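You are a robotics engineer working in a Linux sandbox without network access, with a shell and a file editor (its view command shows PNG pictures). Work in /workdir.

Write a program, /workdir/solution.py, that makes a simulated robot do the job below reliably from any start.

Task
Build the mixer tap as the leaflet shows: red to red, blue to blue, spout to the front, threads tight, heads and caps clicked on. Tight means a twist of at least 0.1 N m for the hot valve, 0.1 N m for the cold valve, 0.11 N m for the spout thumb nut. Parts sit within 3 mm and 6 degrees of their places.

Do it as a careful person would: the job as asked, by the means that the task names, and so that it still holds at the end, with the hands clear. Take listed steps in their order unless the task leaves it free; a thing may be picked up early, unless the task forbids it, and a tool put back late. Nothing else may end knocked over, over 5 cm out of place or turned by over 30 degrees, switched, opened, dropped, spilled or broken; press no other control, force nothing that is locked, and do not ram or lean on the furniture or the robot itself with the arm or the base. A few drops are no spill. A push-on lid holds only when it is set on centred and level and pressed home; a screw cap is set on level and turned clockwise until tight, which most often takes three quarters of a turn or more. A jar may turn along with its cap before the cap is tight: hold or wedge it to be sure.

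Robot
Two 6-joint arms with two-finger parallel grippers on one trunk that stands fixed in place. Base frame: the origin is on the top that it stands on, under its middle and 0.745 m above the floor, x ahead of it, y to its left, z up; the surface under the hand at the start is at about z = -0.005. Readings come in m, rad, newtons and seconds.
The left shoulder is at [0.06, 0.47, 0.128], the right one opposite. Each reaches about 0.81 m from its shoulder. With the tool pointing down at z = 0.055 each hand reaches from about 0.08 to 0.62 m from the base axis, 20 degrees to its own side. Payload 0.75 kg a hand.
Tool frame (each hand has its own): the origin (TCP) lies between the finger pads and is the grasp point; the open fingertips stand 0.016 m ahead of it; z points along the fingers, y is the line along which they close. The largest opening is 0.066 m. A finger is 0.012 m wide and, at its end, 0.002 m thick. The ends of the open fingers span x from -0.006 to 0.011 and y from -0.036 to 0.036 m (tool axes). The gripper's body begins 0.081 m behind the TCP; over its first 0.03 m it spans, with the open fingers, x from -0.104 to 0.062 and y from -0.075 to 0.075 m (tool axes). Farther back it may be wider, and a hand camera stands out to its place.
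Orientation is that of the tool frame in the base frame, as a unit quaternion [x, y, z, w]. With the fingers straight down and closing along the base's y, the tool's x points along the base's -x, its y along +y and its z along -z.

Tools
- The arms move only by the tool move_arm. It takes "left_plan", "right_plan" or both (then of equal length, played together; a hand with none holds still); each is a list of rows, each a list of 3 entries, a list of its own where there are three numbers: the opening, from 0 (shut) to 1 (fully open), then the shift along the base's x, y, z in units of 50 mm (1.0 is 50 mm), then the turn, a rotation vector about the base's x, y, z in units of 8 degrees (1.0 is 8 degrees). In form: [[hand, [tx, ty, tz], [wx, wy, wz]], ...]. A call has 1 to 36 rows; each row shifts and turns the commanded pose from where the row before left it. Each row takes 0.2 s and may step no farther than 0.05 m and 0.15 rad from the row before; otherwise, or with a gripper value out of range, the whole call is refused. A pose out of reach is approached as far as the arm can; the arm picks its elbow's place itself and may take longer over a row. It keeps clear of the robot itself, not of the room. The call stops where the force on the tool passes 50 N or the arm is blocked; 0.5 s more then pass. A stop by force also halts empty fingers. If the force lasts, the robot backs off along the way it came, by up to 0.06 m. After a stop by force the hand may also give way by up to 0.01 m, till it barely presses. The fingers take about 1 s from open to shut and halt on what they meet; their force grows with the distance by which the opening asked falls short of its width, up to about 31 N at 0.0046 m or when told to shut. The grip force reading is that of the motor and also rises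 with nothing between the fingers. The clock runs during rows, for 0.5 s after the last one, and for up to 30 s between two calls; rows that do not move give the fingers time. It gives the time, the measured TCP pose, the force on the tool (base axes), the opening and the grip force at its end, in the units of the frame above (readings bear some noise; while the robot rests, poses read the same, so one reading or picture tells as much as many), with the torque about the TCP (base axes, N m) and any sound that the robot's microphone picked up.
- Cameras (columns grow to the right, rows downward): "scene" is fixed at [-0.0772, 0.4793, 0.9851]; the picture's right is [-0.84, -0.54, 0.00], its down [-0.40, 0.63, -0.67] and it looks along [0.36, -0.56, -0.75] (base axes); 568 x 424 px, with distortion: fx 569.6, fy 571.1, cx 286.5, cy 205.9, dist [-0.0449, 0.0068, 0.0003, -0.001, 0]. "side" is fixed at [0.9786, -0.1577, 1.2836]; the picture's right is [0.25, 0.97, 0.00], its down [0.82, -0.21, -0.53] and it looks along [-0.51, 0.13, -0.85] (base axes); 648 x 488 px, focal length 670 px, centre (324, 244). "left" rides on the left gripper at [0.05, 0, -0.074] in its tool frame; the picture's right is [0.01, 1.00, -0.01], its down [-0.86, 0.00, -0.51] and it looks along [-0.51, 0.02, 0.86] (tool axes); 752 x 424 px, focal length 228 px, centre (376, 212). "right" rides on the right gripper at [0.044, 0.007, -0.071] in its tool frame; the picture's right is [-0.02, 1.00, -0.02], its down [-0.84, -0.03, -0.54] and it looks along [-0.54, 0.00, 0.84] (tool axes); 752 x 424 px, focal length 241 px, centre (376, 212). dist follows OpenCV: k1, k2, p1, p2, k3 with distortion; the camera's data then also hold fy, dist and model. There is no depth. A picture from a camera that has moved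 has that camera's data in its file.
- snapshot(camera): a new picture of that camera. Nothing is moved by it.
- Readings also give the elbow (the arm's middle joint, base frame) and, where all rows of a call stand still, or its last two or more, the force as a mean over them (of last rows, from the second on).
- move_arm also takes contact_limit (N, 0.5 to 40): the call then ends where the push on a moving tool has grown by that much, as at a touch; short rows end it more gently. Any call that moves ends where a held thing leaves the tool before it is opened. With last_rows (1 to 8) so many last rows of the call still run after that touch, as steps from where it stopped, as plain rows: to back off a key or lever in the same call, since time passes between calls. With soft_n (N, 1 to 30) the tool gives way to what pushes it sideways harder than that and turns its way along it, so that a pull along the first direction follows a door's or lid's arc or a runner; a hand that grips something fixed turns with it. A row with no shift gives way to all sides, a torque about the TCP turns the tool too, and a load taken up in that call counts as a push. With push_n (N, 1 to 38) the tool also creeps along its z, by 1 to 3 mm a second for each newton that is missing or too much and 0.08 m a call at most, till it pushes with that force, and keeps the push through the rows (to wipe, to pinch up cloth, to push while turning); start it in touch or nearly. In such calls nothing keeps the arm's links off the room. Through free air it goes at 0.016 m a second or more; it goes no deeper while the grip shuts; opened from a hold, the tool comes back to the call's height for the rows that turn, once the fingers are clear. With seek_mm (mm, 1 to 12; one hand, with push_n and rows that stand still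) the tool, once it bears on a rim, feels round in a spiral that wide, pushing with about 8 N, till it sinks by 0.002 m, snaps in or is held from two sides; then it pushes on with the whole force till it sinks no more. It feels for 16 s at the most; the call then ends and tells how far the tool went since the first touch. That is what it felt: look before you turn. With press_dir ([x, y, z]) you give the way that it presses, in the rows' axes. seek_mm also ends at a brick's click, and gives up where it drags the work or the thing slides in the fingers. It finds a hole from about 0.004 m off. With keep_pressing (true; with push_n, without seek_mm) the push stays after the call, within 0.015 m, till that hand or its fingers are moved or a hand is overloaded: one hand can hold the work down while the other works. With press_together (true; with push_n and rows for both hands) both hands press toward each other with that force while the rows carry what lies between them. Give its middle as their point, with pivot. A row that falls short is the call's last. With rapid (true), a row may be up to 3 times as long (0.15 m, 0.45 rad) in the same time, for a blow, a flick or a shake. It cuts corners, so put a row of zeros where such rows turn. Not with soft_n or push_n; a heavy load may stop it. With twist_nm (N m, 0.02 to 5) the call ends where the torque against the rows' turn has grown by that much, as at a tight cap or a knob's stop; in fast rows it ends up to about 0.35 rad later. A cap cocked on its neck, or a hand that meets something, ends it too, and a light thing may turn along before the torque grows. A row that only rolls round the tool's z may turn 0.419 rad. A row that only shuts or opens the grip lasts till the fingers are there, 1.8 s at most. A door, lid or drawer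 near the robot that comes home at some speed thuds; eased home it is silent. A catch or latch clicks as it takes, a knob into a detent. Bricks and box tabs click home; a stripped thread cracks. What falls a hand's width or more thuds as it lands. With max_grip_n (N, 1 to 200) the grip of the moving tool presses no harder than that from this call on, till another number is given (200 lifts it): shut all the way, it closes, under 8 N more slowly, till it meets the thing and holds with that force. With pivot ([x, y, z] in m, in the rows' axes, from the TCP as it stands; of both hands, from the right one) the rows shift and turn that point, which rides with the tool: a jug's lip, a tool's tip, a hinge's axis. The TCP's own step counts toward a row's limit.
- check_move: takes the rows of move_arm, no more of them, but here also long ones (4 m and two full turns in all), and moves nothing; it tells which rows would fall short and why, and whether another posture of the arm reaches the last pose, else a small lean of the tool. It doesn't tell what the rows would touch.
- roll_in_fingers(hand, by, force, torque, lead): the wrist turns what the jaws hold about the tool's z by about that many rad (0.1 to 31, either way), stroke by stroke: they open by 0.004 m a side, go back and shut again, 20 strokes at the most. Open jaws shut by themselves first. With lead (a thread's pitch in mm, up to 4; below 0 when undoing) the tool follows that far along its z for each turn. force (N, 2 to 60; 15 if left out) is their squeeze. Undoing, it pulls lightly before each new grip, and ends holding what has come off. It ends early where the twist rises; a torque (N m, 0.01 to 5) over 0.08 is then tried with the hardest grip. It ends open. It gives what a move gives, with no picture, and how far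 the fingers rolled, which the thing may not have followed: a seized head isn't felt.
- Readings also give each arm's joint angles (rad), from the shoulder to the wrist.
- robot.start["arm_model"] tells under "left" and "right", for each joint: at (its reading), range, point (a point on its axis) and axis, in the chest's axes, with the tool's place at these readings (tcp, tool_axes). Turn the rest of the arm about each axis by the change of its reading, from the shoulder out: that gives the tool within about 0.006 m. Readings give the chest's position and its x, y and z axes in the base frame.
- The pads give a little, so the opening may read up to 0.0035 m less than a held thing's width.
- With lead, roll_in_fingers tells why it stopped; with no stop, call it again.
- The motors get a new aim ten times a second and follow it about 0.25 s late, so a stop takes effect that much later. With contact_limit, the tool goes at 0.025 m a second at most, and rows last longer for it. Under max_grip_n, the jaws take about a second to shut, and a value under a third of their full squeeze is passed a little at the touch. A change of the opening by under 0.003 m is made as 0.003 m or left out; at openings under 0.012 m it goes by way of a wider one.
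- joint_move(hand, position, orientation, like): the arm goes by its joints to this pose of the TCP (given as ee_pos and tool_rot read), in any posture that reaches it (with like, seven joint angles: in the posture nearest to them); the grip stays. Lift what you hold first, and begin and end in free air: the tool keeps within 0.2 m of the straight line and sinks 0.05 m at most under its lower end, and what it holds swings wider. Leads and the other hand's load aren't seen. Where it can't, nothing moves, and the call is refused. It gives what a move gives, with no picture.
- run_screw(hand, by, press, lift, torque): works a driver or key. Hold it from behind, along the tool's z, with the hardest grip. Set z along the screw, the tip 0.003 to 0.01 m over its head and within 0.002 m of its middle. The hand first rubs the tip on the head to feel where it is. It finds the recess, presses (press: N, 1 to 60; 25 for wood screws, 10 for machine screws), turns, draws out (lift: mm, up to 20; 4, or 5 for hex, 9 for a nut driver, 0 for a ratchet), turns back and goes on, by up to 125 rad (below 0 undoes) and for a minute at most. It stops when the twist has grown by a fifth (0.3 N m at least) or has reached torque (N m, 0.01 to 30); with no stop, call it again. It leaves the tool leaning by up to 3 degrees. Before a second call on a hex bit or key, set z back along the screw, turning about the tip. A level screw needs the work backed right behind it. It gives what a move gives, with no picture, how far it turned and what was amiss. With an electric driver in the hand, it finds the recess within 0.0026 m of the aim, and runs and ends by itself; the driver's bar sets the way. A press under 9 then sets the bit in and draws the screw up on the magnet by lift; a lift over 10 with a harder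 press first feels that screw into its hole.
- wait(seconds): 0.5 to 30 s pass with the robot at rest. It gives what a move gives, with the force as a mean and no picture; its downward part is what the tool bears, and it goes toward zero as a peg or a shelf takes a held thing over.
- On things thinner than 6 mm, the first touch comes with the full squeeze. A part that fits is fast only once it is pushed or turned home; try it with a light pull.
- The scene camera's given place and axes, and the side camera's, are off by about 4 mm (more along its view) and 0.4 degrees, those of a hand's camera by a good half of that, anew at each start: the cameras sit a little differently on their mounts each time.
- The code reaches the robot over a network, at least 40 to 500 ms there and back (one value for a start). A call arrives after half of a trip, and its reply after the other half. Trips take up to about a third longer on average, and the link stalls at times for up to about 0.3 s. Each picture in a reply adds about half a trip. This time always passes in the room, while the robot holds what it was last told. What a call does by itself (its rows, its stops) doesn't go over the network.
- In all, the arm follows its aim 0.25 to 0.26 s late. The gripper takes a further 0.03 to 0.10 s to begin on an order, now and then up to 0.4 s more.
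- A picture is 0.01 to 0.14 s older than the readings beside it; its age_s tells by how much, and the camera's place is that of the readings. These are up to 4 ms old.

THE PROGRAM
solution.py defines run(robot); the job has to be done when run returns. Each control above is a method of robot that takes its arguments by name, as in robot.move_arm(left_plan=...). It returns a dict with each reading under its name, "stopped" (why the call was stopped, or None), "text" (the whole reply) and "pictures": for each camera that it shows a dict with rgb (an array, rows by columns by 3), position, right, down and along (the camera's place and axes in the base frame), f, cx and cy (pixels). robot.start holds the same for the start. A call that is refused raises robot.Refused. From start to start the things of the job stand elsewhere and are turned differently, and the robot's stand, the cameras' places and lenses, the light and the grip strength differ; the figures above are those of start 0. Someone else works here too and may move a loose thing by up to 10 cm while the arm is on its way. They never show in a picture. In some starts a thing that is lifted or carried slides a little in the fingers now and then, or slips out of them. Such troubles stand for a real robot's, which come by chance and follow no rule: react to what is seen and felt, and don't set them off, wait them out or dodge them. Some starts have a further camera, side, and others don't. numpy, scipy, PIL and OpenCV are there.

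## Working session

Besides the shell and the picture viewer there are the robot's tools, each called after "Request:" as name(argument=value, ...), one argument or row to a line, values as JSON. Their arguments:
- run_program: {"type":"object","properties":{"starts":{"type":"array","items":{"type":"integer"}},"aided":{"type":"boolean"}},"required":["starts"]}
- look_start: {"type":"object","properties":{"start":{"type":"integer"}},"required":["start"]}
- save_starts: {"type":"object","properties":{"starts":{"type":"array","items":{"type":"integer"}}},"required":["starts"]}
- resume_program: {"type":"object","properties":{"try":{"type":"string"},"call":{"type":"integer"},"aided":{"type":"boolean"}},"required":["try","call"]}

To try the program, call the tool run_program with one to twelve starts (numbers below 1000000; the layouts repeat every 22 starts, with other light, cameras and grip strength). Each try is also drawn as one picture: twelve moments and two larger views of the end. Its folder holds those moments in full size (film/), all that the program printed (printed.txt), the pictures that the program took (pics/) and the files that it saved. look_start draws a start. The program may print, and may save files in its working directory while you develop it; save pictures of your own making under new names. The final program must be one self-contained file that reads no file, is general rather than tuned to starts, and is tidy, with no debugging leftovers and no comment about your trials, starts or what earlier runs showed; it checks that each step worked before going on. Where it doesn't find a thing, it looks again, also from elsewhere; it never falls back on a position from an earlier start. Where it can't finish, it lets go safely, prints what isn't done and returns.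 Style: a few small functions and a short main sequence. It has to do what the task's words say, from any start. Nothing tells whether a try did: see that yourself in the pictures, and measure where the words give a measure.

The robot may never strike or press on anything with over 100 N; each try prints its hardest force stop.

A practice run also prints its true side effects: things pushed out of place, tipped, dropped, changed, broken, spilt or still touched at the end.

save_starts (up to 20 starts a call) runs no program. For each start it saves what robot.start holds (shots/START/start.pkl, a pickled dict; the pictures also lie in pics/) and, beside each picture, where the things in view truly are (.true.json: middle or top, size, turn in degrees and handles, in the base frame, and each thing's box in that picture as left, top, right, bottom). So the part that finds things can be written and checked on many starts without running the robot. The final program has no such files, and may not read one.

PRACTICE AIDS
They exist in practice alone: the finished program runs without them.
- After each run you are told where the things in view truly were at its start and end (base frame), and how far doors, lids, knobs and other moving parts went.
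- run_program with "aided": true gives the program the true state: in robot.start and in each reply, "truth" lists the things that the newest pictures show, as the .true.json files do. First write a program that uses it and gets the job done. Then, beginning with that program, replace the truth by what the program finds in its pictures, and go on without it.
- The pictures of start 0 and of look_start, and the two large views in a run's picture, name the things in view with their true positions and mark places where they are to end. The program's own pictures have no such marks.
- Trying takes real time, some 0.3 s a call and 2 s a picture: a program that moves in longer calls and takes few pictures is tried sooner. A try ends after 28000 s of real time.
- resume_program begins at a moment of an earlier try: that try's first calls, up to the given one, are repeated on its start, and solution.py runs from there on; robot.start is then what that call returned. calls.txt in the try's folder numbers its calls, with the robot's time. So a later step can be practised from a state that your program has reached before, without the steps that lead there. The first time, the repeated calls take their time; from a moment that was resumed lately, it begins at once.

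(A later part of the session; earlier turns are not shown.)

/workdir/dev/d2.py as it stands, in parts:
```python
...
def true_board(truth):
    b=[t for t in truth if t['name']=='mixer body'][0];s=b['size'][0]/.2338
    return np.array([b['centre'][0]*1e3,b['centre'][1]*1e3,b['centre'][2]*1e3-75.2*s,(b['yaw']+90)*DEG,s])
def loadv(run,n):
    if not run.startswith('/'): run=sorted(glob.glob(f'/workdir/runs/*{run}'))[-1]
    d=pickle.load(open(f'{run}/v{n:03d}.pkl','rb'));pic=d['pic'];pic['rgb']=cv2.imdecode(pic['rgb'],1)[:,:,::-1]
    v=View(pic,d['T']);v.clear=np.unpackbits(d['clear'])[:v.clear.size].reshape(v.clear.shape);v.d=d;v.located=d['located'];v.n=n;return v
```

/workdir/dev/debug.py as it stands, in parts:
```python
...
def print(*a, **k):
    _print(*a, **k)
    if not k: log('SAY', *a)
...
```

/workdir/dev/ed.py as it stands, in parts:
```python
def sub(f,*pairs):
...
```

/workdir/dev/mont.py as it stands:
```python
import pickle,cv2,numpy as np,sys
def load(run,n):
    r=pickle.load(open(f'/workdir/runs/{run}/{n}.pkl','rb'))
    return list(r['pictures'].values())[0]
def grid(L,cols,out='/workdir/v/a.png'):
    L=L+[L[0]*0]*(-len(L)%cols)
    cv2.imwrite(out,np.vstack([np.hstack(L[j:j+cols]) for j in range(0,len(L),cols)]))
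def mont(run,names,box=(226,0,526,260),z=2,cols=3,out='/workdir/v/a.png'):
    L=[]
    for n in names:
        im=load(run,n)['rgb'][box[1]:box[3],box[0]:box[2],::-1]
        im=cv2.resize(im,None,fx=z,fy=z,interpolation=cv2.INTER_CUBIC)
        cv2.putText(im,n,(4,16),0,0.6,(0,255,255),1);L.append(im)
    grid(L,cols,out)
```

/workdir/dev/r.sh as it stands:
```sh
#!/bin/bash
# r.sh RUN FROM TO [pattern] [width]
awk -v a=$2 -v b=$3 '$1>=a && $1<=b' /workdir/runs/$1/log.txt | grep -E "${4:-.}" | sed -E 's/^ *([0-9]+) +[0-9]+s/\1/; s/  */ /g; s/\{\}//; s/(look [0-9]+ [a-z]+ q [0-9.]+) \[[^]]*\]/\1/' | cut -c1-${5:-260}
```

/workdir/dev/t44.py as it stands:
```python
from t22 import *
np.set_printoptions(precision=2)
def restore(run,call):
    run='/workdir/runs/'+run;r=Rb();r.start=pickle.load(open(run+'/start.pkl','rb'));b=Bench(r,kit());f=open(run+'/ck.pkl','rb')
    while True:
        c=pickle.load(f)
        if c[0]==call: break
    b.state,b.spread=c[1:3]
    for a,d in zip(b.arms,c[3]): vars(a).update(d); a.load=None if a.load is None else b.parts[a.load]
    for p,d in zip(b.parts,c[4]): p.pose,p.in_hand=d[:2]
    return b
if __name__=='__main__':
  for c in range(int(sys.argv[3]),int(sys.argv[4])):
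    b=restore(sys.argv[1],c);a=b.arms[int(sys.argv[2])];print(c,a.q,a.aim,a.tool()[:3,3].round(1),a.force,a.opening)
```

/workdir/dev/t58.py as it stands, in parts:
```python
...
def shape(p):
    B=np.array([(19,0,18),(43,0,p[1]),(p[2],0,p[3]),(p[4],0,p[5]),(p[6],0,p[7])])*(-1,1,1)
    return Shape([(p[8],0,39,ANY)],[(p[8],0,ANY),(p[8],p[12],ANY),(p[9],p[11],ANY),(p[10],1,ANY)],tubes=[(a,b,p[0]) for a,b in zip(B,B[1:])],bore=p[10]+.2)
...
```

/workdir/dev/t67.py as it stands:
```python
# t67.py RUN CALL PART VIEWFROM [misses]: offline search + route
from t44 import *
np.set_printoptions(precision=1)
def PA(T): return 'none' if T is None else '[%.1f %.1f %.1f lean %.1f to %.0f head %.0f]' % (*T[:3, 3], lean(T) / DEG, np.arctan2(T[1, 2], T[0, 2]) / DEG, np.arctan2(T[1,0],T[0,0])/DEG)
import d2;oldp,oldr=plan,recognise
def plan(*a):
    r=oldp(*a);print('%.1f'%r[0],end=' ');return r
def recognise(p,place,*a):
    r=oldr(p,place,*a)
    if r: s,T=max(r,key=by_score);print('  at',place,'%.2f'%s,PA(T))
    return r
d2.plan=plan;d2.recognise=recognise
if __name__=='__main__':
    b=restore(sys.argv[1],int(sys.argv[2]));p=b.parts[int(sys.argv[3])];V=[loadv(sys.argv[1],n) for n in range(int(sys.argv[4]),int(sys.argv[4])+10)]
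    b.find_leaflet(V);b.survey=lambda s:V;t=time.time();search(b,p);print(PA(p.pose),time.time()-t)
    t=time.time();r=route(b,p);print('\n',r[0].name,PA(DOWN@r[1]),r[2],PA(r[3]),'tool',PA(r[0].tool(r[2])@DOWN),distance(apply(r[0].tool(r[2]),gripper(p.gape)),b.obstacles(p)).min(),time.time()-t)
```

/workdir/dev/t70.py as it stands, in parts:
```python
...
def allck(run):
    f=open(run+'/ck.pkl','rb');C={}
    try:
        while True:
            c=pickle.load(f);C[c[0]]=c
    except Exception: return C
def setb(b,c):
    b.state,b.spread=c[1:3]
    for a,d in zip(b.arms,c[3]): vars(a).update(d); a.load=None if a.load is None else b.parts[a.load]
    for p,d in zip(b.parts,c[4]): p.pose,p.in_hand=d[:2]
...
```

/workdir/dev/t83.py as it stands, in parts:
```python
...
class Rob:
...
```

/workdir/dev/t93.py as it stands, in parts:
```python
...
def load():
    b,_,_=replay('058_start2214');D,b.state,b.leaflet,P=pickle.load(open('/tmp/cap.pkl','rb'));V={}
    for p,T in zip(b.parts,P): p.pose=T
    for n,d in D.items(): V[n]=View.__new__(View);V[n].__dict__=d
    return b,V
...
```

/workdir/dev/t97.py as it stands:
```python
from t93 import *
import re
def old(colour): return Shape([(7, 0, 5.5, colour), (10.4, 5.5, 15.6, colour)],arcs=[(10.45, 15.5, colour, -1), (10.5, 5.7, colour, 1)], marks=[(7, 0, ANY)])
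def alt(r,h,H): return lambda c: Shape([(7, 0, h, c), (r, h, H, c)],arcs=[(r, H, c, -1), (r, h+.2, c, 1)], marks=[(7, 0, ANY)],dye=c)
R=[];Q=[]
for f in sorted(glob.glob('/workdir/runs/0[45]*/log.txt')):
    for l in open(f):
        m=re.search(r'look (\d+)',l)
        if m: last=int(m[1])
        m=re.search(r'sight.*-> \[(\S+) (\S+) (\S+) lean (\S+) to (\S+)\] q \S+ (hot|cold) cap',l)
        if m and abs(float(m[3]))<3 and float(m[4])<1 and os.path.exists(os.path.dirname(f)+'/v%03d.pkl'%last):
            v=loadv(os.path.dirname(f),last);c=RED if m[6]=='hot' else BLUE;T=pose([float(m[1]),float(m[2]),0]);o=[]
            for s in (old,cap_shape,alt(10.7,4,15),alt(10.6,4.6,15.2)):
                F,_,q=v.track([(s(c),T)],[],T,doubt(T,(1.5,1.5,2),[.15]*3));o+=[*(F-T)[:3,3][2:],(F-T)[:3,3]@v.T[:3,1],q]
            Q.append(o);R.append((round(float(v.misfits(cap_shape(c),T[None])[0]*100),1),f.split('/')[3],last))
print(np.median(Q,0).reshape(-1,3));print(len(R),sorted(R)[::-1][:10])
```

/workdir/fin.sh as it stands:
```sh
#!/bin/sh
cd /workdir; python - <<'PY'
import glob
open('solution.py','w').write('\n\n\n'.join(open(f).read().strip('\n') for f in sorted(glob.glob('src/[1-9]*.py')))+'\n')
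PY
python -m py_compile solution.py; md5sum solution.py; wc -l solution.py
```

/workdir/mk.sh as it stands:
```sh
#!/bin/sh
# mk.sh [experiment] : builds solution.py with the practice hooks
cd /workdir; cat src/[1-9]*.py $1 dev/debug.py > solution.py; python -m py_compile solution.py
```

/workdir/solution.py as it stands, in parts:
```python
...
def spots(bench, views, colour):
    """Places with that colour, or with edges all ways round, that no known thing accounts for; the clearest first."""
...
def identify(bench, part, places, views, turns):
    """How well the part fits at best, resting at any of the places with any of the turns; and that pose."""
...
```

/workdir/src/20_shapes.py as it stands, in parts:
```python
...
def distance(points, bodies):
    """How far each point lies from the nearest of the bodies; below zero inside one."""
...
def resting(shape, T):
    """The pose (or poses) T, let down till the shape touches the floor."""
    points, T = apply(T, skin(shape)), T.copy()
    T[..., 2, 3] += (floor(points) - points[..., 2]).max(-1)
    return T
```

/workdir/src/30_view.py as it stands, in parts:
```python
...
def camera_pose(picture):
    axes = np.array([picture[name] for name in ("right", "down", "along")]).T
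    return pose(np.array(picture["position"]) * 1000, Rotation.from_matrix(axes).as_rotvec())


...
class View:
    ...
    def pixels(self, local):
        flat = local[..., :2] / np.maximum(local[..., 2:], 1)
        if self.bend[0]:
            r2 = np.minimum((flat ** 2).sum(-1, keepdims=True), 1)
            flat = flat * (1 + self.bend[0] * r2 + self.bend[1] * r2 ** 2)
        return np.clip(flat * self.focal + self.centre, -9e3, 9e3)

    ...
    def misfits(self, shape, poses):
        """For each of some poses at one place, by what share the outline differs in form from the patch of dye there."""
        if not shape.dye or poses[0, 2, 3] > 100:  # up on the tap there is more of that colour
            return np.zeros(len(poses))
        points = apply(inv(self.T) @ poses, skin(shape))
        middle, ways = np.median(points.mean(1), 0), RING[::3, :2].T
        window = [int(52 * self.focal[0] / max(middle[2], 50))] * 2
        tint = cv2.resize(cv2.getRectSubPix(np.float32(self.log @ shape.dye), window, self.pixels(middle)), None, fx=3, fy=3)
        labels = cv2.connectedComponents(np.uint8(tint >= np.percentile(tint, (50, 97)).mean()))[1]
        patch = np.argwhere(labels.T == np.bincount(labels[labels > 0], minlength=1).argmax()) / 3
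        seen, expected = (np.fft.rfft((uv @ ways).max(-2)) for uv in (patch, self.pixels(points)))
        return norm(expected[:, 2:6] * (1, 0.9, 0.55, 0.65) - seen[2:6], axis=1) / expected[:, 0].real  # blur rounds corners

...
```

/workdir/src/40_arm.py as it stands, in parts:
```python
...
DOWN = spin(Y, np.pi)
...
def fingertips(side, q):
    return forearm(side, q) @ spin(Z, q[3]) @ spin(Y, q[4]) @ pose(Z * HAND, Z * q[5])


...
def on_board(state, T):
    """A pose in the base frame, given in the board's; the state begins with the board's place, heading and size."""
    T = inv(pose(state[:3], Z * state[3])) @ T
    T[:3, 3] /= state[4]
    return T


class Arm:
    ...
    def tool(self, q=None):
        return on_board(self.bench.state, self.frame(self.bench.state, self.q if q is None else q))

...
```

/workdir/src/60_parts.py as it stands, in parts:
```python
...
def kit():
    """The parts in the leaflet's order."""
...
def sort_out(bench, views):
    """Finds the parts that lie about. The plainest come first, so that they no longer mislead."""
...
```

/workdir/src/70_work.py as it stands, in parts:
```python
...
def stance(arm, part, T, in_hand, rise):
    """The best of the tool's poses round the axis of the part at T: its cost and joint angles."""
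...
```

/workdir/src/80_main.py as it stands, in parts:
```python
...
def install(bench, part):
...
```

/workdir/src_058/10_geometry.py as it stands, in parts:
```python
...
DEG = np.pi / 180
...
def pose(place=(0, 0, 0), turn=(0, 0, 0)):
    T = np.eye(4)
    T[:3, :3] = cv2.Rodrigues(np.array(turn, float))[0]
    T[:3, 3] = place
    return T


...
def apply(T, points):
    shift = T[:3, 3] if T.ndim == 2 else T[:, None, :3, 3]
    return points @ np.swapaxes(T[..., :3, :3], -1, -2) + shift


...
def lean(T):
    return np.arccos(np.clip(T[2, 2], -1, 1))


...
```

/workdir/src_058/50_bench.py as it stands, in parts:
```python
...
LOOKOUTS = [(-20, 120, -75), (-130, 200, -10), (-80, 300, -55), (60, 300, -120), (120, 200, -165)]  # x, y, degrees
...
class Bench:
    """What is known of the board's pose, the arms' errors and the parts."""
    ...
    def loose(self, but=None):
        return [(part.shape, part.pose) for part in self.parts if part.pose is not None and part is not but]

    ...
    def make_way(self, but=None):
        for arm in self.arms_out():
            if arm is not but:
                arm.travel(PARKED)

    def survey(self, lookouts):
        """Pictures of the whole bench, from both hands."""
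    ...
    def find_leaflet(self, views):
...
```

```bash
cd /workdir/dev && python - <<'E'
from ed import sub
sub('src/30_view.py',('        window = [int(52','        labels = '),'''        zoom = 4 * max(middle[2], 50) / self.focal[0]
        window = np.c_[np.eye(2) * zoom, 104 - self.pixels(middle) * zoom]
        tint = cv2.warpAffine(self.log, window, (208, 208), borderMode=cv2.BORDER_REPLICATE) @ shape.dye
''','.argmax()) / 3\n','.argmax()) / zoom\n')
E
python t97.py | tail -1; cat > t99.py <<'E'
from t83 import *
import d2
NEW=d2.BODY;OLD=np.array([*product(range(-45, 41, 17), (-75, -60, -45, 45, 60, 75), (-97, -115, -135)),*product(np.linspace(-104, 62, 11), range(-30, 31, 15), (-97, -135)),*product((40, 62), (-20, 0, 20), (-85,)), *product((-25, 25), (-25, 25), range(-160, -260, -25))])
DENSE=np.array(list(product((-104,-95),range(-30,31,5),range(-135,-96,4))))
for s in list(range(22))[int(sys.argv[1])::2]+[2214]:
    r=Rob();r.start=pickle.load(open('/workdir/shots/%d/start.pkl'%s,'rb'));b=Bench(r,kit());tr={}
    for f in glob.glob('/workdir/shots/%d/pics/*.true.json'%s):
        for t in json.load(open(f))['things']: tr[t['name'],t['centre'][1]]=t
    tr=list(tr.values());b.state[:5]=true_board(tr)
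    for a in b.arms: a.mount=inv(fingertips(a.side,a.q))@camera_pose(r.start['pictures'][a.name])
    at=lambda t:on_board(b.state,pose(np.array(t['centre'])*1e3))[:3,3]
    for p in b.parts:
        p.pose=p.peg if 'seal' not in p.name else p.seat
        m=[t for t in tr if all(w in t['name'] for w in p.name.split()) and p.peg is None and 'valve' not in p.name or 'shroud' in p.name and 'shroud' in t['name'] and at(t)[1]*p.seat[1,3]>0]
        if m: p.pose=resting(p.shape,pose(at(m[0])))
    o=[]
    for p in b.parts[2:4]:
        seat=pose(Z*p.proud)@p.seat
        for B in (OLD,NEW):
            d2.BODY=B;O=[]
            for tilt in (-100,-90,-80,-70,70,80,90,100):
                h=pose((2.5,0,-p.depth),Y*tilt*DEG)@DOWN@pose(-Z*p.hold);c,q=stance(b.arms[p.seat[1,3]<0 and 1 or 0],p,seat,h,p.rise+10);O.append((c+6*abs(abs(tilt)-104)*DEG/6**.5,tilt,q))
            c,tilt,q=min(O,key=by_score);T=b.arms[int(p.seat[1,3]<0)].tool(q)
            o.append('%.1f/%d/gap%.0f'%(c,tilt,distance(apply(T,DENSE/b.state[4]),b.loose(p)).min()))
        o.append('|')
    print(s,b.state[[0,4]],*o)
E
(python t99.py 0 & python t99.py 1; wait) | sort -n
```

```text
200 [(2.3, '050_start4', 145), (2.2, '050_start15', 32), (2.0, '049_start51', 251), (2.0, '049_start48', 289), (2.0, '040_start15', 111), (1.9, '048_start47', 123), (1.9, '047_start22', 106), (1.9, '043_start12', 156), (1.8, '050_start15', 12), (1.8, '049_start49', 291)]
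0 [315.     1.02] 2.4/-80/gap12 2.4/-70/gap32 | 2.1/-80/gap10 2.1/-80/gap10 |
2 [321.     1.04] 2.0/-80/gap24 2.0/-80/gap24 | 2.0/-80/gap13 2.0/-80/gap13 |
4 [320.     0.98] 2.3/-70/gap29 2.3/-70/gap29 | 2.2/-70/gap29 2.2/-70/gap29 |
6 [244.     1.02] 2.2/-70/gap18 2.2/-70/gap18 | 2.2/-70/gap21 2.2/-70/gap21 |
8 [348.     1.02] 2.1/-80/gap12 2.1/-80/gap11 | 2.3/-80/gap11 2.3/-70/gap15 |
10 [293.     1.02] 2.2/-80/gap13 2.2/-80/gap13 | 2.0/-80/gap12 2.0/-70/gap21 |
12 [366.     1.02] 2.3/-80/gap12 2.3/-80/gap16 | 2.1/-80/gap14 2.2/-70/gap25 |
14 [334.     1.02] 2.1/-80/gap12 2.1/-80/gap12 | 2.0/-80/gap12 2.1/-70/gap15 |
16 [278.     1.01] 1.9/-80/gap38 1.9/-80/gap38 | 2.1/-70/gap19 2.1/-70/gap19 |
18 [273.     1.04] 2.2/-80/gap36 2.2/-80/gap36 | 2.1/-80/gap14 2.1/-80/gap14 |
20 [374.     1.04] 2.1/-80/gap14 2.2/-80/gap14 | 2.1/-80/gap14 2.2/-70/gap20 |
2214 [334.     1.02] 2.1/-80/gap12 2.2/-80/gap12 | 2.1/-80/gap12 2.1/-70/gap15 |Traceback (most recent call last):
  File "/workdir/dev/t99.py", line 9, in <module>
    tr=list(tr.values());b.state[:5]=true_board(tr)
                                     ~~~~~~~~~~^^^^
  File "/workdir/dev/d2.py", line 13, in true_board
    b=[t for t in truth if t['name']=='mixer body'][0];s=b['size'][0]/.2338
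      ~~~~~~~~~~~~~~~~~~~~~~~~~~~~~~~~~~~~~~~~~~~~~^^^
IndexError: list index out of range
```

```bash
cd /workdir/dev && cat > t100.py <<'E'
from t70 import *
from t67 import PA,oldr,oldp
import d2,t93;d2.recognise=oldr;d2.plan=oldp
NEW=d2.BODY;OLD=np.array([*product(range(-45, 41, 17), (-75, -60, -45, 45, 60, 75), (-97, -115, -135)),*product(np.linspace(-104, 62, 11), range(-30, 31, 15), (-97, -135)),*product((40, 62), (-20, 0, 20), (-85,)), *product((-25, 25), (-25, 25), range(-160, -260, -25))])
DENSE=np.array(list(product((-104,-95),range(-30,31,5),range(-135,-96,4))))
for run in (['x']+sorted(glob.glob('/workdir/runs/05[12]*')+glob.glob('/workdir/runs/04[78]*')))[int(sys.argv[1])::2]:
    if run=='x':
        b,V=t93.load()
        for a in b.arms: a.mount=inv(fingertips(a.side,a.q))@camera_pose(b.robot.start['pictures'][a.name])
        for p in b.parts: p.pose=p.peg
        sort_out(b,[V[n] for n in list(V)[:10]])
    else:
        if not os.path.exists(run+'/ck.pkl'): continue
        r=Rb();r.start=pickle.load(open(run+'/start.pkl','rb'));b=Bench(r,kit());C=allck(run);setb(b,C[min(k for k in C if k>100)]);b.find_leaflet([loadv(run,n) for n in range(1,11)])
    for a in b.arms: a.failures=[]
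    for p in b.parts[:2]: p.pose=p.seat
    o=[]
    for p in b.parts[2:4]:
        if p.pose is None: continue
        seat=pose(Z*p.proud)@p.seat
        for B in (OLD,NEW):
            d2.BODY=B;c,a,h,q=oldp(b,p,seat,p.rise);T=a.tool(stance(a,p,seat,h,p.rise+10)[1])
            o.append('%.1f/%s%.0f/gap%.0f'%(c,a.name[0],lean(DOWN@h)/DEG,distance(apply(T,DENSE/b.state[4]),b.loose(p)).min()))
        o.append('|')
    print(run[-11:],*o,flush=True)
E
sed -i '1a import os' t100.py; time (timeout 550 python t100.py 0 & timeout 550 python t100.py 1; wait) 2>&1 | sort | head -40
```

```text
047_start22 1.7/l60/gap40 1.7/l60/gap40 | 3.7/r90/gap-5 4.9/r80/gap13 |
047_start28 4.9/l90/gap12 5.1/l90/gap12 | 6.3/r90/gap14 6.6/r90/gap14 |
047_start29 3.5/l90/gap16 3.7/l90/gap16 | 3.3/r80/gap13 3.4/r80/gap13 |
047_start31 3.8/l80/gap8 3.8/l80/gap8 | 4.6/r80/gap10 4.7/r80/gap10 |
047_start32 5.3/l80/gap137 5.3/l80/gap137 | 4.9/r90/gap11 5.1/r90/gap11 |
047_start37 5.2/l80/gap10 5.2/l80/gap10 | 6.6/r90/gap142 6.6/r90/gap142 |
048_start23 4.6/l80/gap60 4.7/l80/gap60 | 5.6/r80/gap11 5.7/r80/gap11 |
048_start39 4.3/l80/gap11 4.3/l80/gap11 | 4.6/r60/gap38 4.6/r60/gap38 |
048_start40 3.8/r80/gap42 3.8/r80/gap42 | 6.3/r90/gap11 6.5/r90/gap11 |
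048_start42 10.9/l80/gap14 10.9/l80/gap14 | 4.0/r80/gap8 4.1/r80/gap8 |
048_start43 4.0/l80/gap19 4.0/l80/gap19 | 4.0/r80/gap13 4.0/r80/gap13 |
048_start47 1.8/l70/gap16 1.8/l70/gap16 | 3.3/r80/gap7 3.4/r80/gap7 |
051_start55 4.6/l90/gap14 4.8/l90/gap14 | 6.9/r60/gap38 6.9/r60/gap38 |
051_start56 4.6/r80/gap50 4.6/r80/gap23 | 16.7/r60/gap39 16.7/r60/gap39 |
051_start58 4.3/l80/gap12 4.4/l80/gap12 | 5.1/r90/gap-5 5.1/r80/gap13 |
051_start60 4.1/l80/gap11 4.1/l80/gap11 | 5.6/r70/gap144 5.6/r70/gap144 |
051_start68 4.4/l90/gap12 4.6/l90/gap12 | 5.8/r80/gap14 5.8/r80/gap14 |
051_start79 8.6/l80/gap32 8.6/l80/gap32 | 3.1/r80/gap20 3.1/r80/gap20 |
052_start63 6.7/l80/gap19 6.7/l80/gap19 | 4.3/r80/gap14 4.4/r80/gap14 |
052_start70 4.3/l80/gap8 4.3/l80/gap18 | 5.0/r70/gap147 5.0/r70/gap147 |
052_start71 7.7/l80/gap12 7.7/l80/gap16 | 4.6/r80/gap8 4.6/r80/gap8 |
052_start74 10.4/l80/gap12 10.5/l80/gap12 | 6.1/r90/gap-5 6.2/r80/gap12 |
052_start77 4.5/l90/gap14 4.7/l90/gap14 | 6.2/r50/gap47 6.2/r50/gap47 |
x 4.3/l80/gap12 4.3/l80/gap12 | 4.9/r90/gap-5 5.0/r80/gap12 |
real	2m34.492s
user	3m52.841s
sys	0m5.076s
```

```bash
cd /workdir && tail -25 dev/debug.py; sed -n '1030,1040p;1286,1292p' runs/058_start2214/calls.txt; cat > dev/x10.py <<'E'

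# practice only: the cold cap from a resumed moment; then it is laid on its side and put on its head's place again
def run(robot):
    bench = Bench(robot, kit()); bench.state[:5] = [335.57, -45.18, 7.9, 0.12, 1.01]
    for p in bench.parts: p.pose = p.peg
    for p in bench.parts[:9]: p.pose = p.seat
    sort_out(bench, bench.survey(LOOKOUTS))
    cap = bench.parts[9]
    cap.pose = pose((-102.5, -50.7, 0)) if robot.start["time_s"] < 1600 else pose(Z * 2) @ cap.seat
    print("installed", install(bench, cap))
    bench.make_way()
E
./mk.sh dev/x10.py
```

```text
@wrapm(Arm, 'creep')
def _(old, a, g, *r, **k):
    _TRAIL[:] = [a.tool()[:3, 3]]; x = old(a, g, *r, **k); log('  creep', ' | '.join('%.1f %.1f %.1f' % tuple(p - g) for p in _TRAIL)); return x
@wrapm(Arm, 'grip')
def _(old, a, *r, **k):
    old(a, *r, **k); log('  grip', '%.1f' % r[0], k, '-> %.1f' % a.opening, a.reply[a.name + '_gripper_force'], 'tool', a.tool()[:3, 3], 'scale %.3f' % a.bench.state[4])
@wrapm(Arm, 'sink')
def _(old, a, h, *r, **k):
    g = h; _TRAIL[:] = [a.tool()[:3, 3]]; x = old(a, h, *r, **k); log('  sink', ' | '.join('%.1f %.1f %.1f' % tuple(p - g) for p in _TRAIL)); return x
@wrapm(Bench, '__init__')
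def _(old, b, *r):
    old(b, *r); _B[:] = [b]
_ROLL = []; _K = open('k.txt', 'w')
@wrapm(Arm, 'play')
def _(old, a, aims, **k):
    d = aims[-1] - a.aim; old(a, aims, **k)
    _TRUTH['f'] = max(_TRUTH.get('f', 0), a.force[2]); print(a.side, *np.r_[a.q, a.aim, a.force, a.torque].round(5), file=_K, flush=True)
    if not d[:5].any() and d[5]: _ROLL.append('%.0f' % (100 * a.torque[2]))
    elif _ROLL: log('ROLL', ' '.join(_ROLL)); _ROLL.clear()
@wrapm(Arm, 'feel_round')
def _(old, a, T, s):
    n = _N['call']; r = old(a, T, s); log('  FEEL', r, _N['call'] - n, a.tool()[:3, 3] - T); return r
@wrapm(View, 'gleam')
def _(old, v, p):
    r = old(v, p); log('GLEAM %.2f' % r); return r
1030 1531.3 s move_arm
1031 1532.7 s move_arm
1032 1534.1 s move_arm
1033 1535.6 s move_arm
1034 1539.8 s joint_move
1035 1541.2 s move_arm
1036 1543.7 s joint_move
1037 1545.7 s move_arm
1038 1545.9 s snapshot
1039 1548.6 s move_arm
1040 1548.8 s snapshot
1286 1874.6 s move_arm
1287 1876.0 s move_arm
1288 1877.3 s move_arm
1289 1878.3 s move_arm
1290 1879.6 s move_arm
1291 1882.4 s move_arm
1292 1882.6 s snapshot
```

Request:
resume_program(
  try="058_start2214",
  call=1035,
)

```text
start 2214: the program ran to its end; ended at 1846 s after 188 calls; force stops 0; side effects: none; picture: runs/060_start2214/film.png
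truly, at the start (base frame, m): valve seal middle [0.22, 0.04, 0.014], turned 109.0 degrees; valve shroud middle [0.384, 0.158, 0.015], turned 168.0 degrees; valve seal middle [0.243, -0.163, 0.014], turned 108.0 degrees; valve shroud middle [0.331, -0.252, 0.015], turned 158.0 degrees; spout bearing middle [0.314, -0.322, 0.014], turned 85.0 degrees; swivel spout middle [0.436, -0.042, 0.035], turned 7.0 degrees; hot valve middle [0.249, 0.189, 0.016], turned -65.0 degrees; hot tap head middle [0.34, 0.105, 0.02], turned 21.0 degrees; hot index cap middle [0.232, -0.038, 0.011], turned -102.0 degrees; cold valve middle [0.192, -0.249, 0.004], turned -180.0 degrees; cold tap head middle [0.441, -0.225, 0.02], turned -152.0 degrees; cold index cap middle [0.236, -0.113, 0.011], turned -70.0 degrees; spout thumb nut middle [0.248, -0.321, 0.013], turned 111.0 degrees; mixer body middle [0.334, -0.049, 0.08], turned -83.0 degrees; mixer tap board middle [0.334, -0.049, 0.015], turned -83.0 degrees
truly, at the end (base frame, m): valve seal middle [0.323, 0.042, 0.102], turned 116.0 degrees; valve shroud middle [0.322, 0.044, 0.116], turned 149.0 degrees; valve seal middle [0.344, -0.14, 0.102], turned 78.0 degrees; valve shroud middle [0.344, -0.141, 0.116], turned -157.0 degrees; spout bearing middle [0.314, -0.322, 0.014], turned 85.0 degrees; swivel spout middle [0.436, -0.042, 0.035], turned 7.0 degrees; hot valve middle [0.322, 0.043, 0.119], turned 32.0 degrees; hot tap head middle [0.322, 0.043, 0.144], turned -10.0 degrees; hot index cap middle [0.322, 0.043, 0.163], turned -59.0 degrees; cold valve middle [0.344, -0.14, 0.119], turned -13.0 degrees; cold tap head middle [0.344, -0.14, 0.144], turned -139.0 degrees; cold index cap middle [0.344, -0.14, 0.163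], turned 39.0 degrees; spout thumb nut middle [0.247, -0.321, 0.013], turned 111.0 degrees
cold cap: it does not lie as it should
installed True
```

```bash
cd /workdir; dev/r.sh 060_start2214 0 999 'PLAN|SAY|TRUE|inspect|FOUND|!|sight|grip 0|sink' 200 | head -40
```

```text
35 PLAN cold cap [-102.5 -50.7 0.0 lean 0.0 to 0] cost 1.6 right hand [-2.5 0.0 -7.0 lean 0.0 to 180] q [ 1.2 0.3 1.8 -0.1 1. -0.3] to [0.0 -90.0 150.0 lean 0.0 to 0] 2.4s
39 sight [-102.5 -50.7 0.0 lean 0.0 to 0] -> none q 0.57 cold cap
39 SAY cold cap: it does not lie as it should
99 FOUND cold cap [-95.3 -63.1 6.6 lean 57.4 to 106]
99 PLAN cold cap [-95.3 -63.1 6.6 lean 57.4 to 106] cost 3.2 3.3 1.6 2.1 4.3 3.1 1.7 right hand [4.6 0.0 -4.4 lean 40.0 to 180] q [ 1.2 0.5 1.6 -0.3 1.3 2.5] to [-10.0 -200.0 0.0 lean 0.0 to 0] 14.0s
102 sight [-95.3 -63.1 6.6 lean 57.4 to 106] -> [-95.2 -62.6 6.5 lean 57.4 to 106] q 0.73 cold cap
104 sight [-95.2 -62.6 6.5 lean 57.4 to 106] -> [-95.3 -62.7 6.4 lean 57.2 to 107] q 0.65 cold cap
110 grip 0.0 {'max_grip_n': 200} -> 20.7 32.7 tool [-97.2 -56.5 9.4] scale 1.015
112 inspect [5.3 0.1 -4.8 lean 39.8 to -179] -> [5.1 0.1 -5.0 lean 39.4 to -179] q 0.85 0.85 open 20.7 at [-96.3 -63.8 49.2 lean 56.7 to 107]
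117 inspect [5.1 0.1 -5.0 lean 39.4 to -179] -> [5.2 0.1 -5.3 lean 38.3 to -179] q 0.86 0.85 open 20.7 at [-10.4 -200.3 33.8 lean 0.8 to 21]
122 inspect [5.2 0.1 -5.3 lean 38.3 to -179] -> [5.2 0.1 -5.3 lean 38.1 to -179] q 0.68 0.80 open 20.7 at [-10.3 -199.8 5.8 lean 0.6 to 59]
127 sink -0.0 -0.6 0.7
131 sight [-10.0 -200.6 0.7 lean 1.1 to 31] -> [-10.2 -200.9 1.8 lean 0.0 to 0] q 0.93 cold cap
131 PLAN cold cap [-10.2 -200.9 0.7 lean 0.0 to 0] cost 1.7 right hand [-0.6 0.0 -6.8 lean 10.0 to 180] q [0.6 0.3 1.9 0. 1.1 0.9] to [0.0 -90.0 150.0 lean 0.0 to 0] 1.6s
135 sight [-10.2 -200.9 0.7 lean 0.0 to 0] -> [-10.7 -200.7 1.6 lean 0.0 to 0] q 0.91 cold cap
137 sight [-10.7 -200.7 1.6 lean 0.0 to 0] -> [-11.0 -200.4 1.6 lean 0.0 to 0] q 0.89 cold cap
143 grip 0.0 {'max_grip_n': 200} -> 20.7 33.2 tool [ -9.8 -201.7 8.2] scale 1.016
145 inspect [-0.5 0.0 -6.8 lean 9.8 to -179] -> [0.0 0.0 -8.9 lean 10.6 to -179] q 0.79 0.94 open 20.7 at [-12.2 -201.2 44.4 lean 0.6 to 146]
149 inspect [0.0 0.0 -8.9 lean 10.6 to -179] -> [-0.4 0.0 -9.0 lean 10.6 to -179] q 0.64 0.62 open 20.7 at [0.9 -92.2 186.9 lean 0.1 to 18]
153 inspect [-0.4 0.0 -9.0 lean 10.6 to -179] -> [-0.4 -0.0 -9.0 lean 10.6 to -179] q 0.75 0.79 open 20.7 at [-0.1 -90.1 160.7 lean 0.2 to -38]
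164 sink -0.3 -0.1 5.2 | -0.4 -0.2 1.1 | -0.5 -0.2 1.0 | -0.5 -0.2 1.0 | -0.6 -0.2 1.0 | -0.5 -0.2 1.0 | -0.5 -0.3 1.0 | -0.6 -0.3 1.0 | -0.6 -0.3 1.0 | -0.6 -0.2 0.9
168 sight [-0.4 -90.1 150.9 lean 1.3 to -130] -> [-1.0 -90.2 156.9 lean 1.3 to -155] q 0.96 cold cap
185 ! move_arm ['heard: snap']
186 SAY installed True
```

Request:
resume_program(
  try="058_start2214",
  call=1375,
)

```text
start 2214: the program ran to its end; ended at 2433 s after 269 calls; force stops 0; side effects: none; picture: runs/061_start2214/film.png
truly, at the start (base frame, m): valve seal middle [0.22, 0.04, 0.014], turned 109.0 degrees; valve shroud middle [0.384, 0.158, 0.015], turned 168.0 degrees; valve seal middle [0.243, -0.163, 0.014], turned 108.0 degrees; valve shroud middle [0.331, -0.252, 0.015], turned 158.0 degrees; spout bearing middle [0.314, -0.322, 0.014], turned 85.0 degrees; swivel spout middle [0.436, -0.042, 0.035], turned 7.0 degrees; hot valve middle [0.249, 0.189, 0.016], turned -65.0 degrees; hot tap head middle [0.34, 0.105, 0.02], turned 21.0 degrees; hot index cap middle [0.232, -0.038, 0.011], turned -102.0 degrees; cold valve middle [0.192, -0.249, 0.004], turned -180.0 degrees; cold tap head middle [0.441, -0.225, 0.02], turned -152.0 degrees; cold index cap middle [0.236, -0.113, 0.011], turned -70.0 degrees; spout thumb nut middle [0.248, -0.321, 0.013], turned 111.0 degrees; mixer body middle [0.334, -0.049, 0.08], turned -83.0 degrees; mixer tap board middle [0.334, -0.049, 0.015], turned -83.0 degrees
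truly, at the end (base frame, m): valve seal middle [0.324, 0.044, 0.102], turned 117.0 degrees; valve shroud middle [0.323, 0.045, 0.116], turned 149.0 degrees; valve seal middle [0.346, -0.138, 0.102], turned 79.0 degrees; valve shroud middle [0.346, -0.139, 0.116], turned -158.0 degrees; spout bearing middle [0.316, -0.32, 0.014], turned 85.0 degrees; swivel spout middle [0.438, -0.04, 0.035], turned 8.0 degrees; hot tap head middle [0.324, 0.044, 0.144], turned -10.0 degrees; hot index cap middle [0.324, 0.044, 0.163], turned -58.0 degrees; cold tap head middle [0.346, -0.138, 0.144], turned -143.0 degrees; cold index cap middle [0.346, -0.138, 0.163], turned 22.0 degrees; spout thumb nut middle [0.249, -0.319, 0.013], turned 111.0 degrees
cold cap: it does not lie as it should
installed True
```

```bash
cd /workdir/dev && cat > t101.py <<'E'
from t70 import *
from t67 import PA,oldr,oldp
import d2,os;d2.recognise=oldr;d2.plan=oldp
for run in sorted(glob.glob('/workdir/runs/05[12]*')+glob.glob('/workdir/runs/04[789]*'))[int(sys.argv[1])::2]:
    if not os.path.exists(run+'/ck.pkl'): continue
    r=Rb();r.start=pickle.load(open(run+'/start.pkl','rb'));b=Bench(r,kit());C=allck(run);setb(b,C[min(k for k in C if k>60)]);V=[loadv(run,n) for n in range(1,11)];V=[v for v in V if v.located];b.find_leaflet(V)
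    o=[]
    for p in b.parts[8:10]:
        was,p.pose=p.pose,None;s,p.pose=identify(b,p,spots(b,V,p.colour),V,p.rests);o.append('%.2f %s'%(s,None if was is None or p.pose is None else (p.pose-was)[:3,3].round(1)))
    print(run[-11:],*o,flush=True)
E
time (timeout 280 python t101.py 0 & timeout 280 python t101.py 1; wait) 2>&1 | sort | head -40; cd ..; ./fin.sh; cp -r src src_062; cp solution.py solution_062.py; awk 'length>140' solution.py | wc -l
```

```text
047_start22 0.89 [-0.1 -0.1  0.5] 0.83 [-0.   0.   0.4]
047_start28 0.85 [ 0.  -0.   0.4] 0.82 [0.  0.  0.6]
047_start29 0.84 [0.1 0.1 0.5] 0.81 [ 0.  -0.   0.3]
047_start31 0.86 [-0.1 -0.2  0.4] 0.80 [-0.1  0.   0.3]
047_start32 0.85 [0.1 0.  0.5] 0.85 [ 0.1 -0.1  0.5]
047_start37 0.83 [0.1 0.  0.3] 0.72 [ 0.4  1.3 -0.8]
048_start23 0.86 [0.  0.2 0.5] 0.87 [-0.1 -0.2  0.6]
048_start39 0.90 [-0.   0.   0.5] 0.80 [-0.  -0.   0.4]
048_start40 0.85 [0.4 0.  0.4] 0.83 [0.1 0.1 0.5]
048_start42 0.90 [-0.  -0.   0.4] 0.85 [-0.  -0.   0.4]
048_start43 0.90 [ 0.1 -0.1  0.4] 0.82 [0.  0.1 0.5]
048_start47 0.85 [-0.2 -0.3  1. ] 0.89 [-0.1  0.   0.4]
049_start48 0.77 [ 0.3 -0.1  0.5] 0.80 [-0.1  0.1  0.3]
049_start49 0.81 [-0.   0.1 -0. ] 0.83 [ 0.1 -0.1  0.5]
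049_start50 0.88 [0.  0.1 0.4] 0.87 [-0.   0.1  0.7]
049_start51 0.77 [-0.  -0.2  0.4] 0.88 [0.  0.1 0.3]
049_start52 0.89 [-0.   0.1  0.4] 0.82 [-0.   0.1  0.5]
049_start53 0.83 [-0.1 -0.1  0.4] 0.81 [ 0.2 -0.1  0.4]
051_start55 0.88 [-0.  -0.   0.4] 0.87 [-0.   0.   0.5]
051_start56 0.89 [-0.1 -0.   0.4] 0.78 [-0.  -0.   0.4]
051_start58 0.86 [0.  0.  0.5] 0.88 [ 0.1 -0.   0.4]
051_start60 0.80 [-0.   0.   0.4] 0.74 [ 0.  -0.   0.2]
051_start68 0.82 [0.1 0.2 0.1] 0.87 [-0.   0.   0.4]
051_start79 0.86 [ 0.1 -0.1  0.4] 0.62 [-0.1 -0.2  0. ]
052_start63 0.83 [ 0.  -0.2  0.5] 0.75 [0.1 0.1 0.3]
052_start70 0.86 [ 0.1 -0.1  0.3] 0.86 [ 0.  -0.   0.5]
052_start71 0.79 [-0.   0.   0.3] 0.76 [ 0.1 -0.1  0.3]
052_start74 0.88 [-0.1  0.1  0.2] 0.84 [ 0.  -0.   0.3]
548f02dcd17e6f0b6960f00af9e13448  solution.py
1550 solution.py
0
real	4m40.308s
user	8m59.013s
sys	0m2.568s
```

Request:
run_program(
  starts=[2218,2219,2220,2221,3314,3311],
)

```text
start 2218: the program ran to its end; ended at 2243 s after 1408 calls; force stops 0; side effects: none; picture: runs/062_start2218/film.png
truly, at the start (base frame, m): valve seal middle [0.168, 0.023, 0.02], turned -91.0 degrees; valve shroud middle [0.28, 0.079, 0.021], turned -152.0 degrees; valve seal middle [0.169, -0.186, 0.02], turned 77.0 degrees; valve shroud middle [0.34, 0.053, 0.021], turned -122.0 degrees; spout bearing middle [0.221, -0.354, 0.02], turned 97.0 degrees; swivel spout middle [0.377, -0.087, 0.041], turned 0.0 degrees; hot valve middle [0.112, 0.041, 0.014], turned -136.0 degrees; hot tap head middle [0.291, -0.239, 0.026], turned 152.0 degrees; hot index cap middle [0.191, -0.029, 0.017], turned 141.0 degrees; cold valve middle [0.154, -0.297, 0.023], turned -72.0 degrees; cold tap head middle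 [0.38, -0.248, 0.026], turned -20.0 degrees; cold index cap middle [0.17, -0.106, 0.017], turned -94.0 degrees; spout thumb nut middle [0.36, -0.351, 0.019], turned -46.0 degrees; mixer body middle [0.273, -0.081, 0.088], turned -90.0 degrees; mixer tap leaflet middle [0.536, -0.122, 0.13], turned -91.0 degrees; mixer tap board middle [0.273, -0.081, 0.021], turned -90.0 degrees
truly, at the end (base frame, m): valve seal middle [0.271, 0.011, 0.11], turned -94.0 degrees; valve shroud middle [0.27, 0.011, 0.124], turned 163.0 degrees; valve seal middle [0.27, -0.177, 0.11], turned 74.0 degrees; valve shroud middle [0.27, -0.177, 0.124], turned -18.0 degrees; spout bearing middle [0.271, -0.084, 0.105], turned 114.0 degrees; swivel spout middle [0.197, -0.082, 0.14], turned -91.0 degrees; hot valve middle [0.271, 0.011, 0.127], turned 133.0 degrees; hot tap head middle [0.271, 0.011, 0.153], turned 17.0 degrees; hot index cap middle [0.271, 0.011, 0.172], turned -40.0 degrees; cold valve middle [0.27, -0.177, 0.127], turned 110.0 degrees; cold tap head middle [0.27, -0.177, 0.153], turned -5.0 degrees; cold index cap middle [0.27, -0.177, 0.172], turned -139.0 degrees; spout thumb nut middle [0.27, -0.083, 0.159], turned 88.0 degrees
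The tap is built.

start 2219: the program ran to its end; ended at 2539 s after 1403 calls; force stops 0; side effects: none; picture: runs/062_start2219/film.png
truly, at the start (base frame, m): valve seal middle [0.195, 0.021, 0.019], turned -95.0 degrees; valve shroud middle [0.283, 0.098, 0.02], turned 10.0 degrees; valve seal middle [0.214, -0.183, 0.019], turned 99.0 degrees; valve shroud middle [0.335, -0.241, 0.02], turned 111.0 degrees; spout bearing middle [0.281, -0.343, 0.019], turned 99.0 degrees; swivel spout middle [0.409, -0.067, 0.04], turned 6.0 degrees; hot valve middle [0.287, 0.197, 0.021], turned 82.0 degrees; hot tap head middle [0.385, 0.115, 0.025], turned -132.0 degrees; hot index cap middle [0.208, -0.114, 0.016], turned -63.0 degrees; cold valve middle [0.389, -0.323, 0.021], turned -86.0 degrees; cold tap head middle [0.429, -0.204, 0.025], turned -180.0 degrees; cold index cap middle [0.228, -0.034, 0.016], turned -73.0 degrees; spout thumb nut middle [0.205, -0.337, 0.018], turned 89.0 degrees; mixer body middle [0.307, -0.072, 0.085], turned -85.0 degrees; mixer tap board middle [0.307, -0.072, 0.02], turned -85.0 degrees
truly, at the end (base frame, m): valve seal middle [0.297, 0.019, 0.107], turned -173.0 degrees; valve shroud middle [0.297, 0.02, 0.121], turned -4.0 degrees; valve seal middle [0.314, -0.164, 0.107], turned 69.0 degrees; valve shroud middle [0.314, -0.164, 0.121], turned -158.0 degrees; spout bearing middle [0.306, -0.073, 0.102], turned 114.0 degrees; swivel spout middle [0.234, -0.078, 0.136], turned -86.0 degrees; hot valve middle [0.297, 0.019, 0.124], turned -115.0 degrees; hot tap head middle [0.297, 0.019, 0.149], turned -147.0 degrees; hot index cap middle [0.297, 0.019, 0.168], turned 133.0 degrees; cold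 valve middle [0.314, -0.164, 0.124], turned -10.0 degrees; cold tap head middle [0.314, -0.164, 0.149], turned 166.0 degrees; cold index cap middle [0.314, -0.164, 0.168], turned 167.0 degrees; spout thumb nut middle [0.305, -0.073, 0.155], turned 151.0 degrees
The tap is built.

start 2220: the program ran to its end; ended at 2147 s after 1467 calls; force stops 0; side effects: none; picture: runs/062_start2220/film.png
truly, at the start (base frame, m): valve seal middle [0.265, 0.044, 0.017], turned -103.0 degrees; valve shroud middle [0.352, 0.142, 0.018], turned -58.0 degrees; valve seal middle [0.276, -0.165, 0.017], turned 112.0 degrees; valve shroud middle [0.356, -0.259, 0.018], turned -132.0 degrees; spout bearing middle [0.337, -0.331, 0.017], turned 76.0 degrees; swivel spout middle [0.479, -0.055, 0.038], turned 3.0 degrees; hot valve middle [0.286, 0.17, 0.019], turned 108.0 degrees; hot tap head middle [0.452, -0.252, 0.023], turned -166.0 degrees; hot index cap middle [0.27, -0.038, 0.014], turned 139.0 degrees; cold valve middle [0.266, -0.33, 0.019], turned 29.0 degrees; cold tap head middle [0.448, 0.11, 0.023], turned 84.0 degrees; cold index cap middle [0.276, -0.084, 0.014], turned 73.0 degrees; spout thumb nut middle [0.397, -0.322, 0.016], turned -63.0 degrees; mixer body middle [0.374, -0.055, 0.084], turned -87.0 degrees; mixer tap board middle [0.374, -0.055, 0.018], turned -87.0 degrees
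truly, at the end (base frame, m): valve seal middle [0.368, 0.037, 0.106], turned -82.0 degrees; valve shroud middle [0.369, 0.036, 0.121], turned -73.0 degrees; valve seal middle [0.379, -0.15, 0.106], turned 89.0 degrees; valve shroud middle [0.378, -0.15, 0.121], turned -86.0 degrees; spout bearing middle [0.374, -0.057, 0.102], turned 104.0 degrees; swivel spout middle [0.3, -0.06, 0.136], turned -87.0 degrees; hot valve middle [0.368, 0.037, 0.124], turned 144.0 degrees; hot tap head middle [0.368, 0.037, 0.15], turned 58.0 degrees; hot index cap middle [0.368, 0.037, 0.169], turned 138.0 degrees; cold valve middle [0.378, -0.15, 0.124], turned 158.0 degrees; cold tap head middle [0.378, -0.15, 0.15], turned 24.0 degrees; cold index cap middle [0.378, -0.15, 0.169], turned 58.0 degrees; spout thumb nut middle [0.373, -0.057, 0.155], turned 41.0 degrees
The tap is built.

start 2221: the program ran to its end; ended at 2117 s after 1602 calls; force stops 0; side effects: none; picture: runs/062_start2221/film.png
truly, at the start (base frame, m): valve seal middle [0.271, 0.068, 0.017], turned 80.0 degrees; valve shroud middle [0.339, 0.159, 0.018], turned 58.0 degrees; valve seal middle [0.286, -0.137, 0.017], turned 92.0 degrees; valve shroud middle [0.348, -0.184, 0.018], turned 20.0 degrees; spout bearing middle [0.349, -0.297, 0.017], turned 87.0 degrees; swivel spout middle [0.483, -0.024, 0.038], turned 5.0 degrees; hot valve middle [0.458, 0.226, 0.019], turned 174.0 degrees; hot tap head middle [0.431, 0.106, 0.023], turned -17.0 degrees; hot index cap middle [0.284, -0.012, 0.014], turned -170.0 degrees; cold valve middle [0.388, -0.393, 0.007], turned -34.0 degrees; cold tap head middle [0.465, -0.219, 0.023], turned 171.0 degrees; cold index cap middle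 [0.282, -0.091, 0.014], turned -55.0 degrees; spout thumb nut middle [0.487, -0.307, 0.016], turned -41.0 degrees; mixer body middle [0.38, -0.026, 0.083], turned -86.0 degrees; mixer tap board middle [0.38, -0.026, 0.018], turned -86.0 degrees; mixer tap leaflet middle [0.648, -0.013, 0.127], turned -86.0 degrees
truly, at the end (base frame, m): valve seal middle [0.373, 0.065, 0.105], turned 94.0 degrees; valve shroud middle [0.372, 0.066, 0.119], turned 27.0 degrees; valve seal middle [0.386, -0.118, 0.105], turned 151.0 degrees; valve shroud middle [0.387, -0.118, 0.119], turned 170.0 degrees; spout bearing middle [0.38, -0.026, 0.1], turned -135.0 degrees; swivel spout middle [0.308, -0.032, 0.134], turned -85.0 degrees; hot valve middle [0.372, 0.066, 0.122], turned -151.0 degrees; hot tap head middle [0.372, 0.066, 0.147], turned -31.0 degrees; hot index cap middle [0.372, 0.066, 0.166], turned -111.0 degrees; cold valve middle [0.386, -0.118, 0.122], turned -106.0 degrees; cold tap head middle [0.386, -0.118, 0.147], turned -174.0 degrees; cold index cap middle [0.386, -0.118, 0.166], turned -128.0 degrees; spout thumb nut middle [0.379, -0.026, 0.153], turned -99.0 degrees
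hot head: it is not where it should be
The tap is built.

start 3314: the program ran to its end; ended at 2077 s after 1464 calls; force stops 0; side effects: none; picture: runs/062_start3314/film.png
truly, at the start (base frame, m): valve seal middle [0.22, 0.04, 0.014], turned 109.0 degrees; valve shroud middle [0.384, 0.158, 0.015], turned 168.0 degrees; valve seal middle [0.243, -0.163, 0.014], turned 108.0 degrees; valve shroud middle [0.331, -0.252, 0.015], turned 158.0 degrees; spout bearing middle [0.314, -0.322, 0.014], turned 85.0 degrees; swivel spout middle [0.436, -0.042, 0.035], turned 7.0 degrees; hot valve middle [0.248, 0.191, 0.016], turned -64.0 degrees; hot tap head middle [0.34, 0.105, 0.02], turned 21.0 degrees; hot index cap middle [0.232, -0.038, 0.011], turned -102.0 degrees; cold valve middle [0.188, -0.258, 0.004], turned -166.0 degrees; cold tap head middle [0.441, -0.225, 0.02], turned -152.0 degrees; cold index cap middle [0.236, -0.113, 0.011], turned -70.0 degrees; spout thumb nut middle [0.248, -0.321, 0.013], turned 111.0 degrees; mixer body middle [0.334, -0.049, 0.08], turned -83.0 degrees; mixer tap board middle [0.334, -0.049, 0.015], turned -83.0 degrees
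truly, at the end (base frame, m): valve seal middle [0.32, 0.039, 0.102], turned -16.0 degrees; valve shroud middle [0.321, 0.04, 0.116], turned 151.0 degrees; valve seal middle [0.343, -0.144, 0.102], turned 152.0 degrees; valve shroud middle [0.343, -0.143, 0.116], turned 173.0 degrees; spout bearing middle [0.332, -0.053, 0.097], turned 97.0 degrees; swivel spout middle [0.26, -0.058, 0.131], turned -86.0 degrees; hot valve middle [0.321, 0.039, 0.119], turned 32.0 degrees; hot tap head middle [0.321, 0.039, 0.144], turned -174.0 degrees; hot index cap middle [0.321, 0.039, 0.163], turned -59.0 degrees; cold valve middle [0.343, -0.144, 0.119], turned -72.0 degrees; cold tap head middle [0.343, -0.144, 0.144], turned -137.0 degrees; cold index cap middle [0.343, -0.144, 0.163], turned -100.0 degrees; spout thumb nut middle [0.332, -0.052, 0.15], turned 71.0 degrees
hot shroud: it is not where it should be
The tap is built.

start 3311: the program ran to its end; ended at 1785 s after 1386 calls; force stops 0; side effects: none; picture: runs/062_start3311/film.png
truly, at the start (base frame, m): valve seal middle [0.163, 0.037, 0.017], turned -97.0 degrees; valve shroud middle [0.33, 0.115, 0.018], turned 86.0 degrees; valve seal middle [0.169, -0.17, 0.017], turned 84.0 degrees; valve shroud middle [0.234, -0.246, 0.018], turned -156.0 degrees; spout bearing middle [0.226, -0.336, 0.017], turned 87.0 degrees; swivel spout middle [0.374, -0.066, 0.038], turned 2.0 degrees; hot valve middle [0.153, 0.169, 0.019], turned -174.0 degrees; hot tap head middle [0.361, 0.064, 0.023], turned -24.0 degrees; hot index cap middle [0.166, -0.018, 0.014], turned 59.0 degrees; cold valve middle [0.199, -0.411, 0.009], turned -52.0 degrees; cold tap head middle [0.381, -0.236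, 0.023], turned 9.0 degrees; cold index cap middle [0.18, -0.118, 0.014], turned -87.0 degrees; spout thumb nut middle [0.388, -0.313, 0.016], turned -148.0 degrees; mixer body middle [0.27, -0.064, 0.084], turned -88.0 degrees
truly, at the end (base frame, m): valve seal middle [0.266, 0.028, 0.106], turned 163.0 degrees; valve shroud middle [0.266, 0.028, 0.12], turned 56.0 degrees; valve seal middle [0.27, -0.157, 0.106], turned 58.0 degrees; valve shroud middle [0.27, -0.159, 0.12], turned -141.0 degrees; spout bearing middle [0.269, -0.065, 0.101], turned 117.0 degrees; swivel spout middle [0.196, -0.067, 0.135], turned -88.0 degrees; hot valve middle [0.266, 0.028, 0.123], turned 15.0 degrees; hot tap head middle [0.266, 0.028, 0.148], turned -87.0 degrees; hot index cap middle [0.266, 0.028, 0.168], turned 104.0 degrees; cold valve middle [0.27, -0.158, 0.123], turned -38.0 degrees; cold tap head middle [0.27, -0.158, 0.148], turned 24.0 degrees; cold index cap middle [0.27, -0.158, 0.168], turned -161.0 degrees; spout thumb nut middle [0.268, -0.065, 0.154], turned -60.0 degrees
The tap is built.
```

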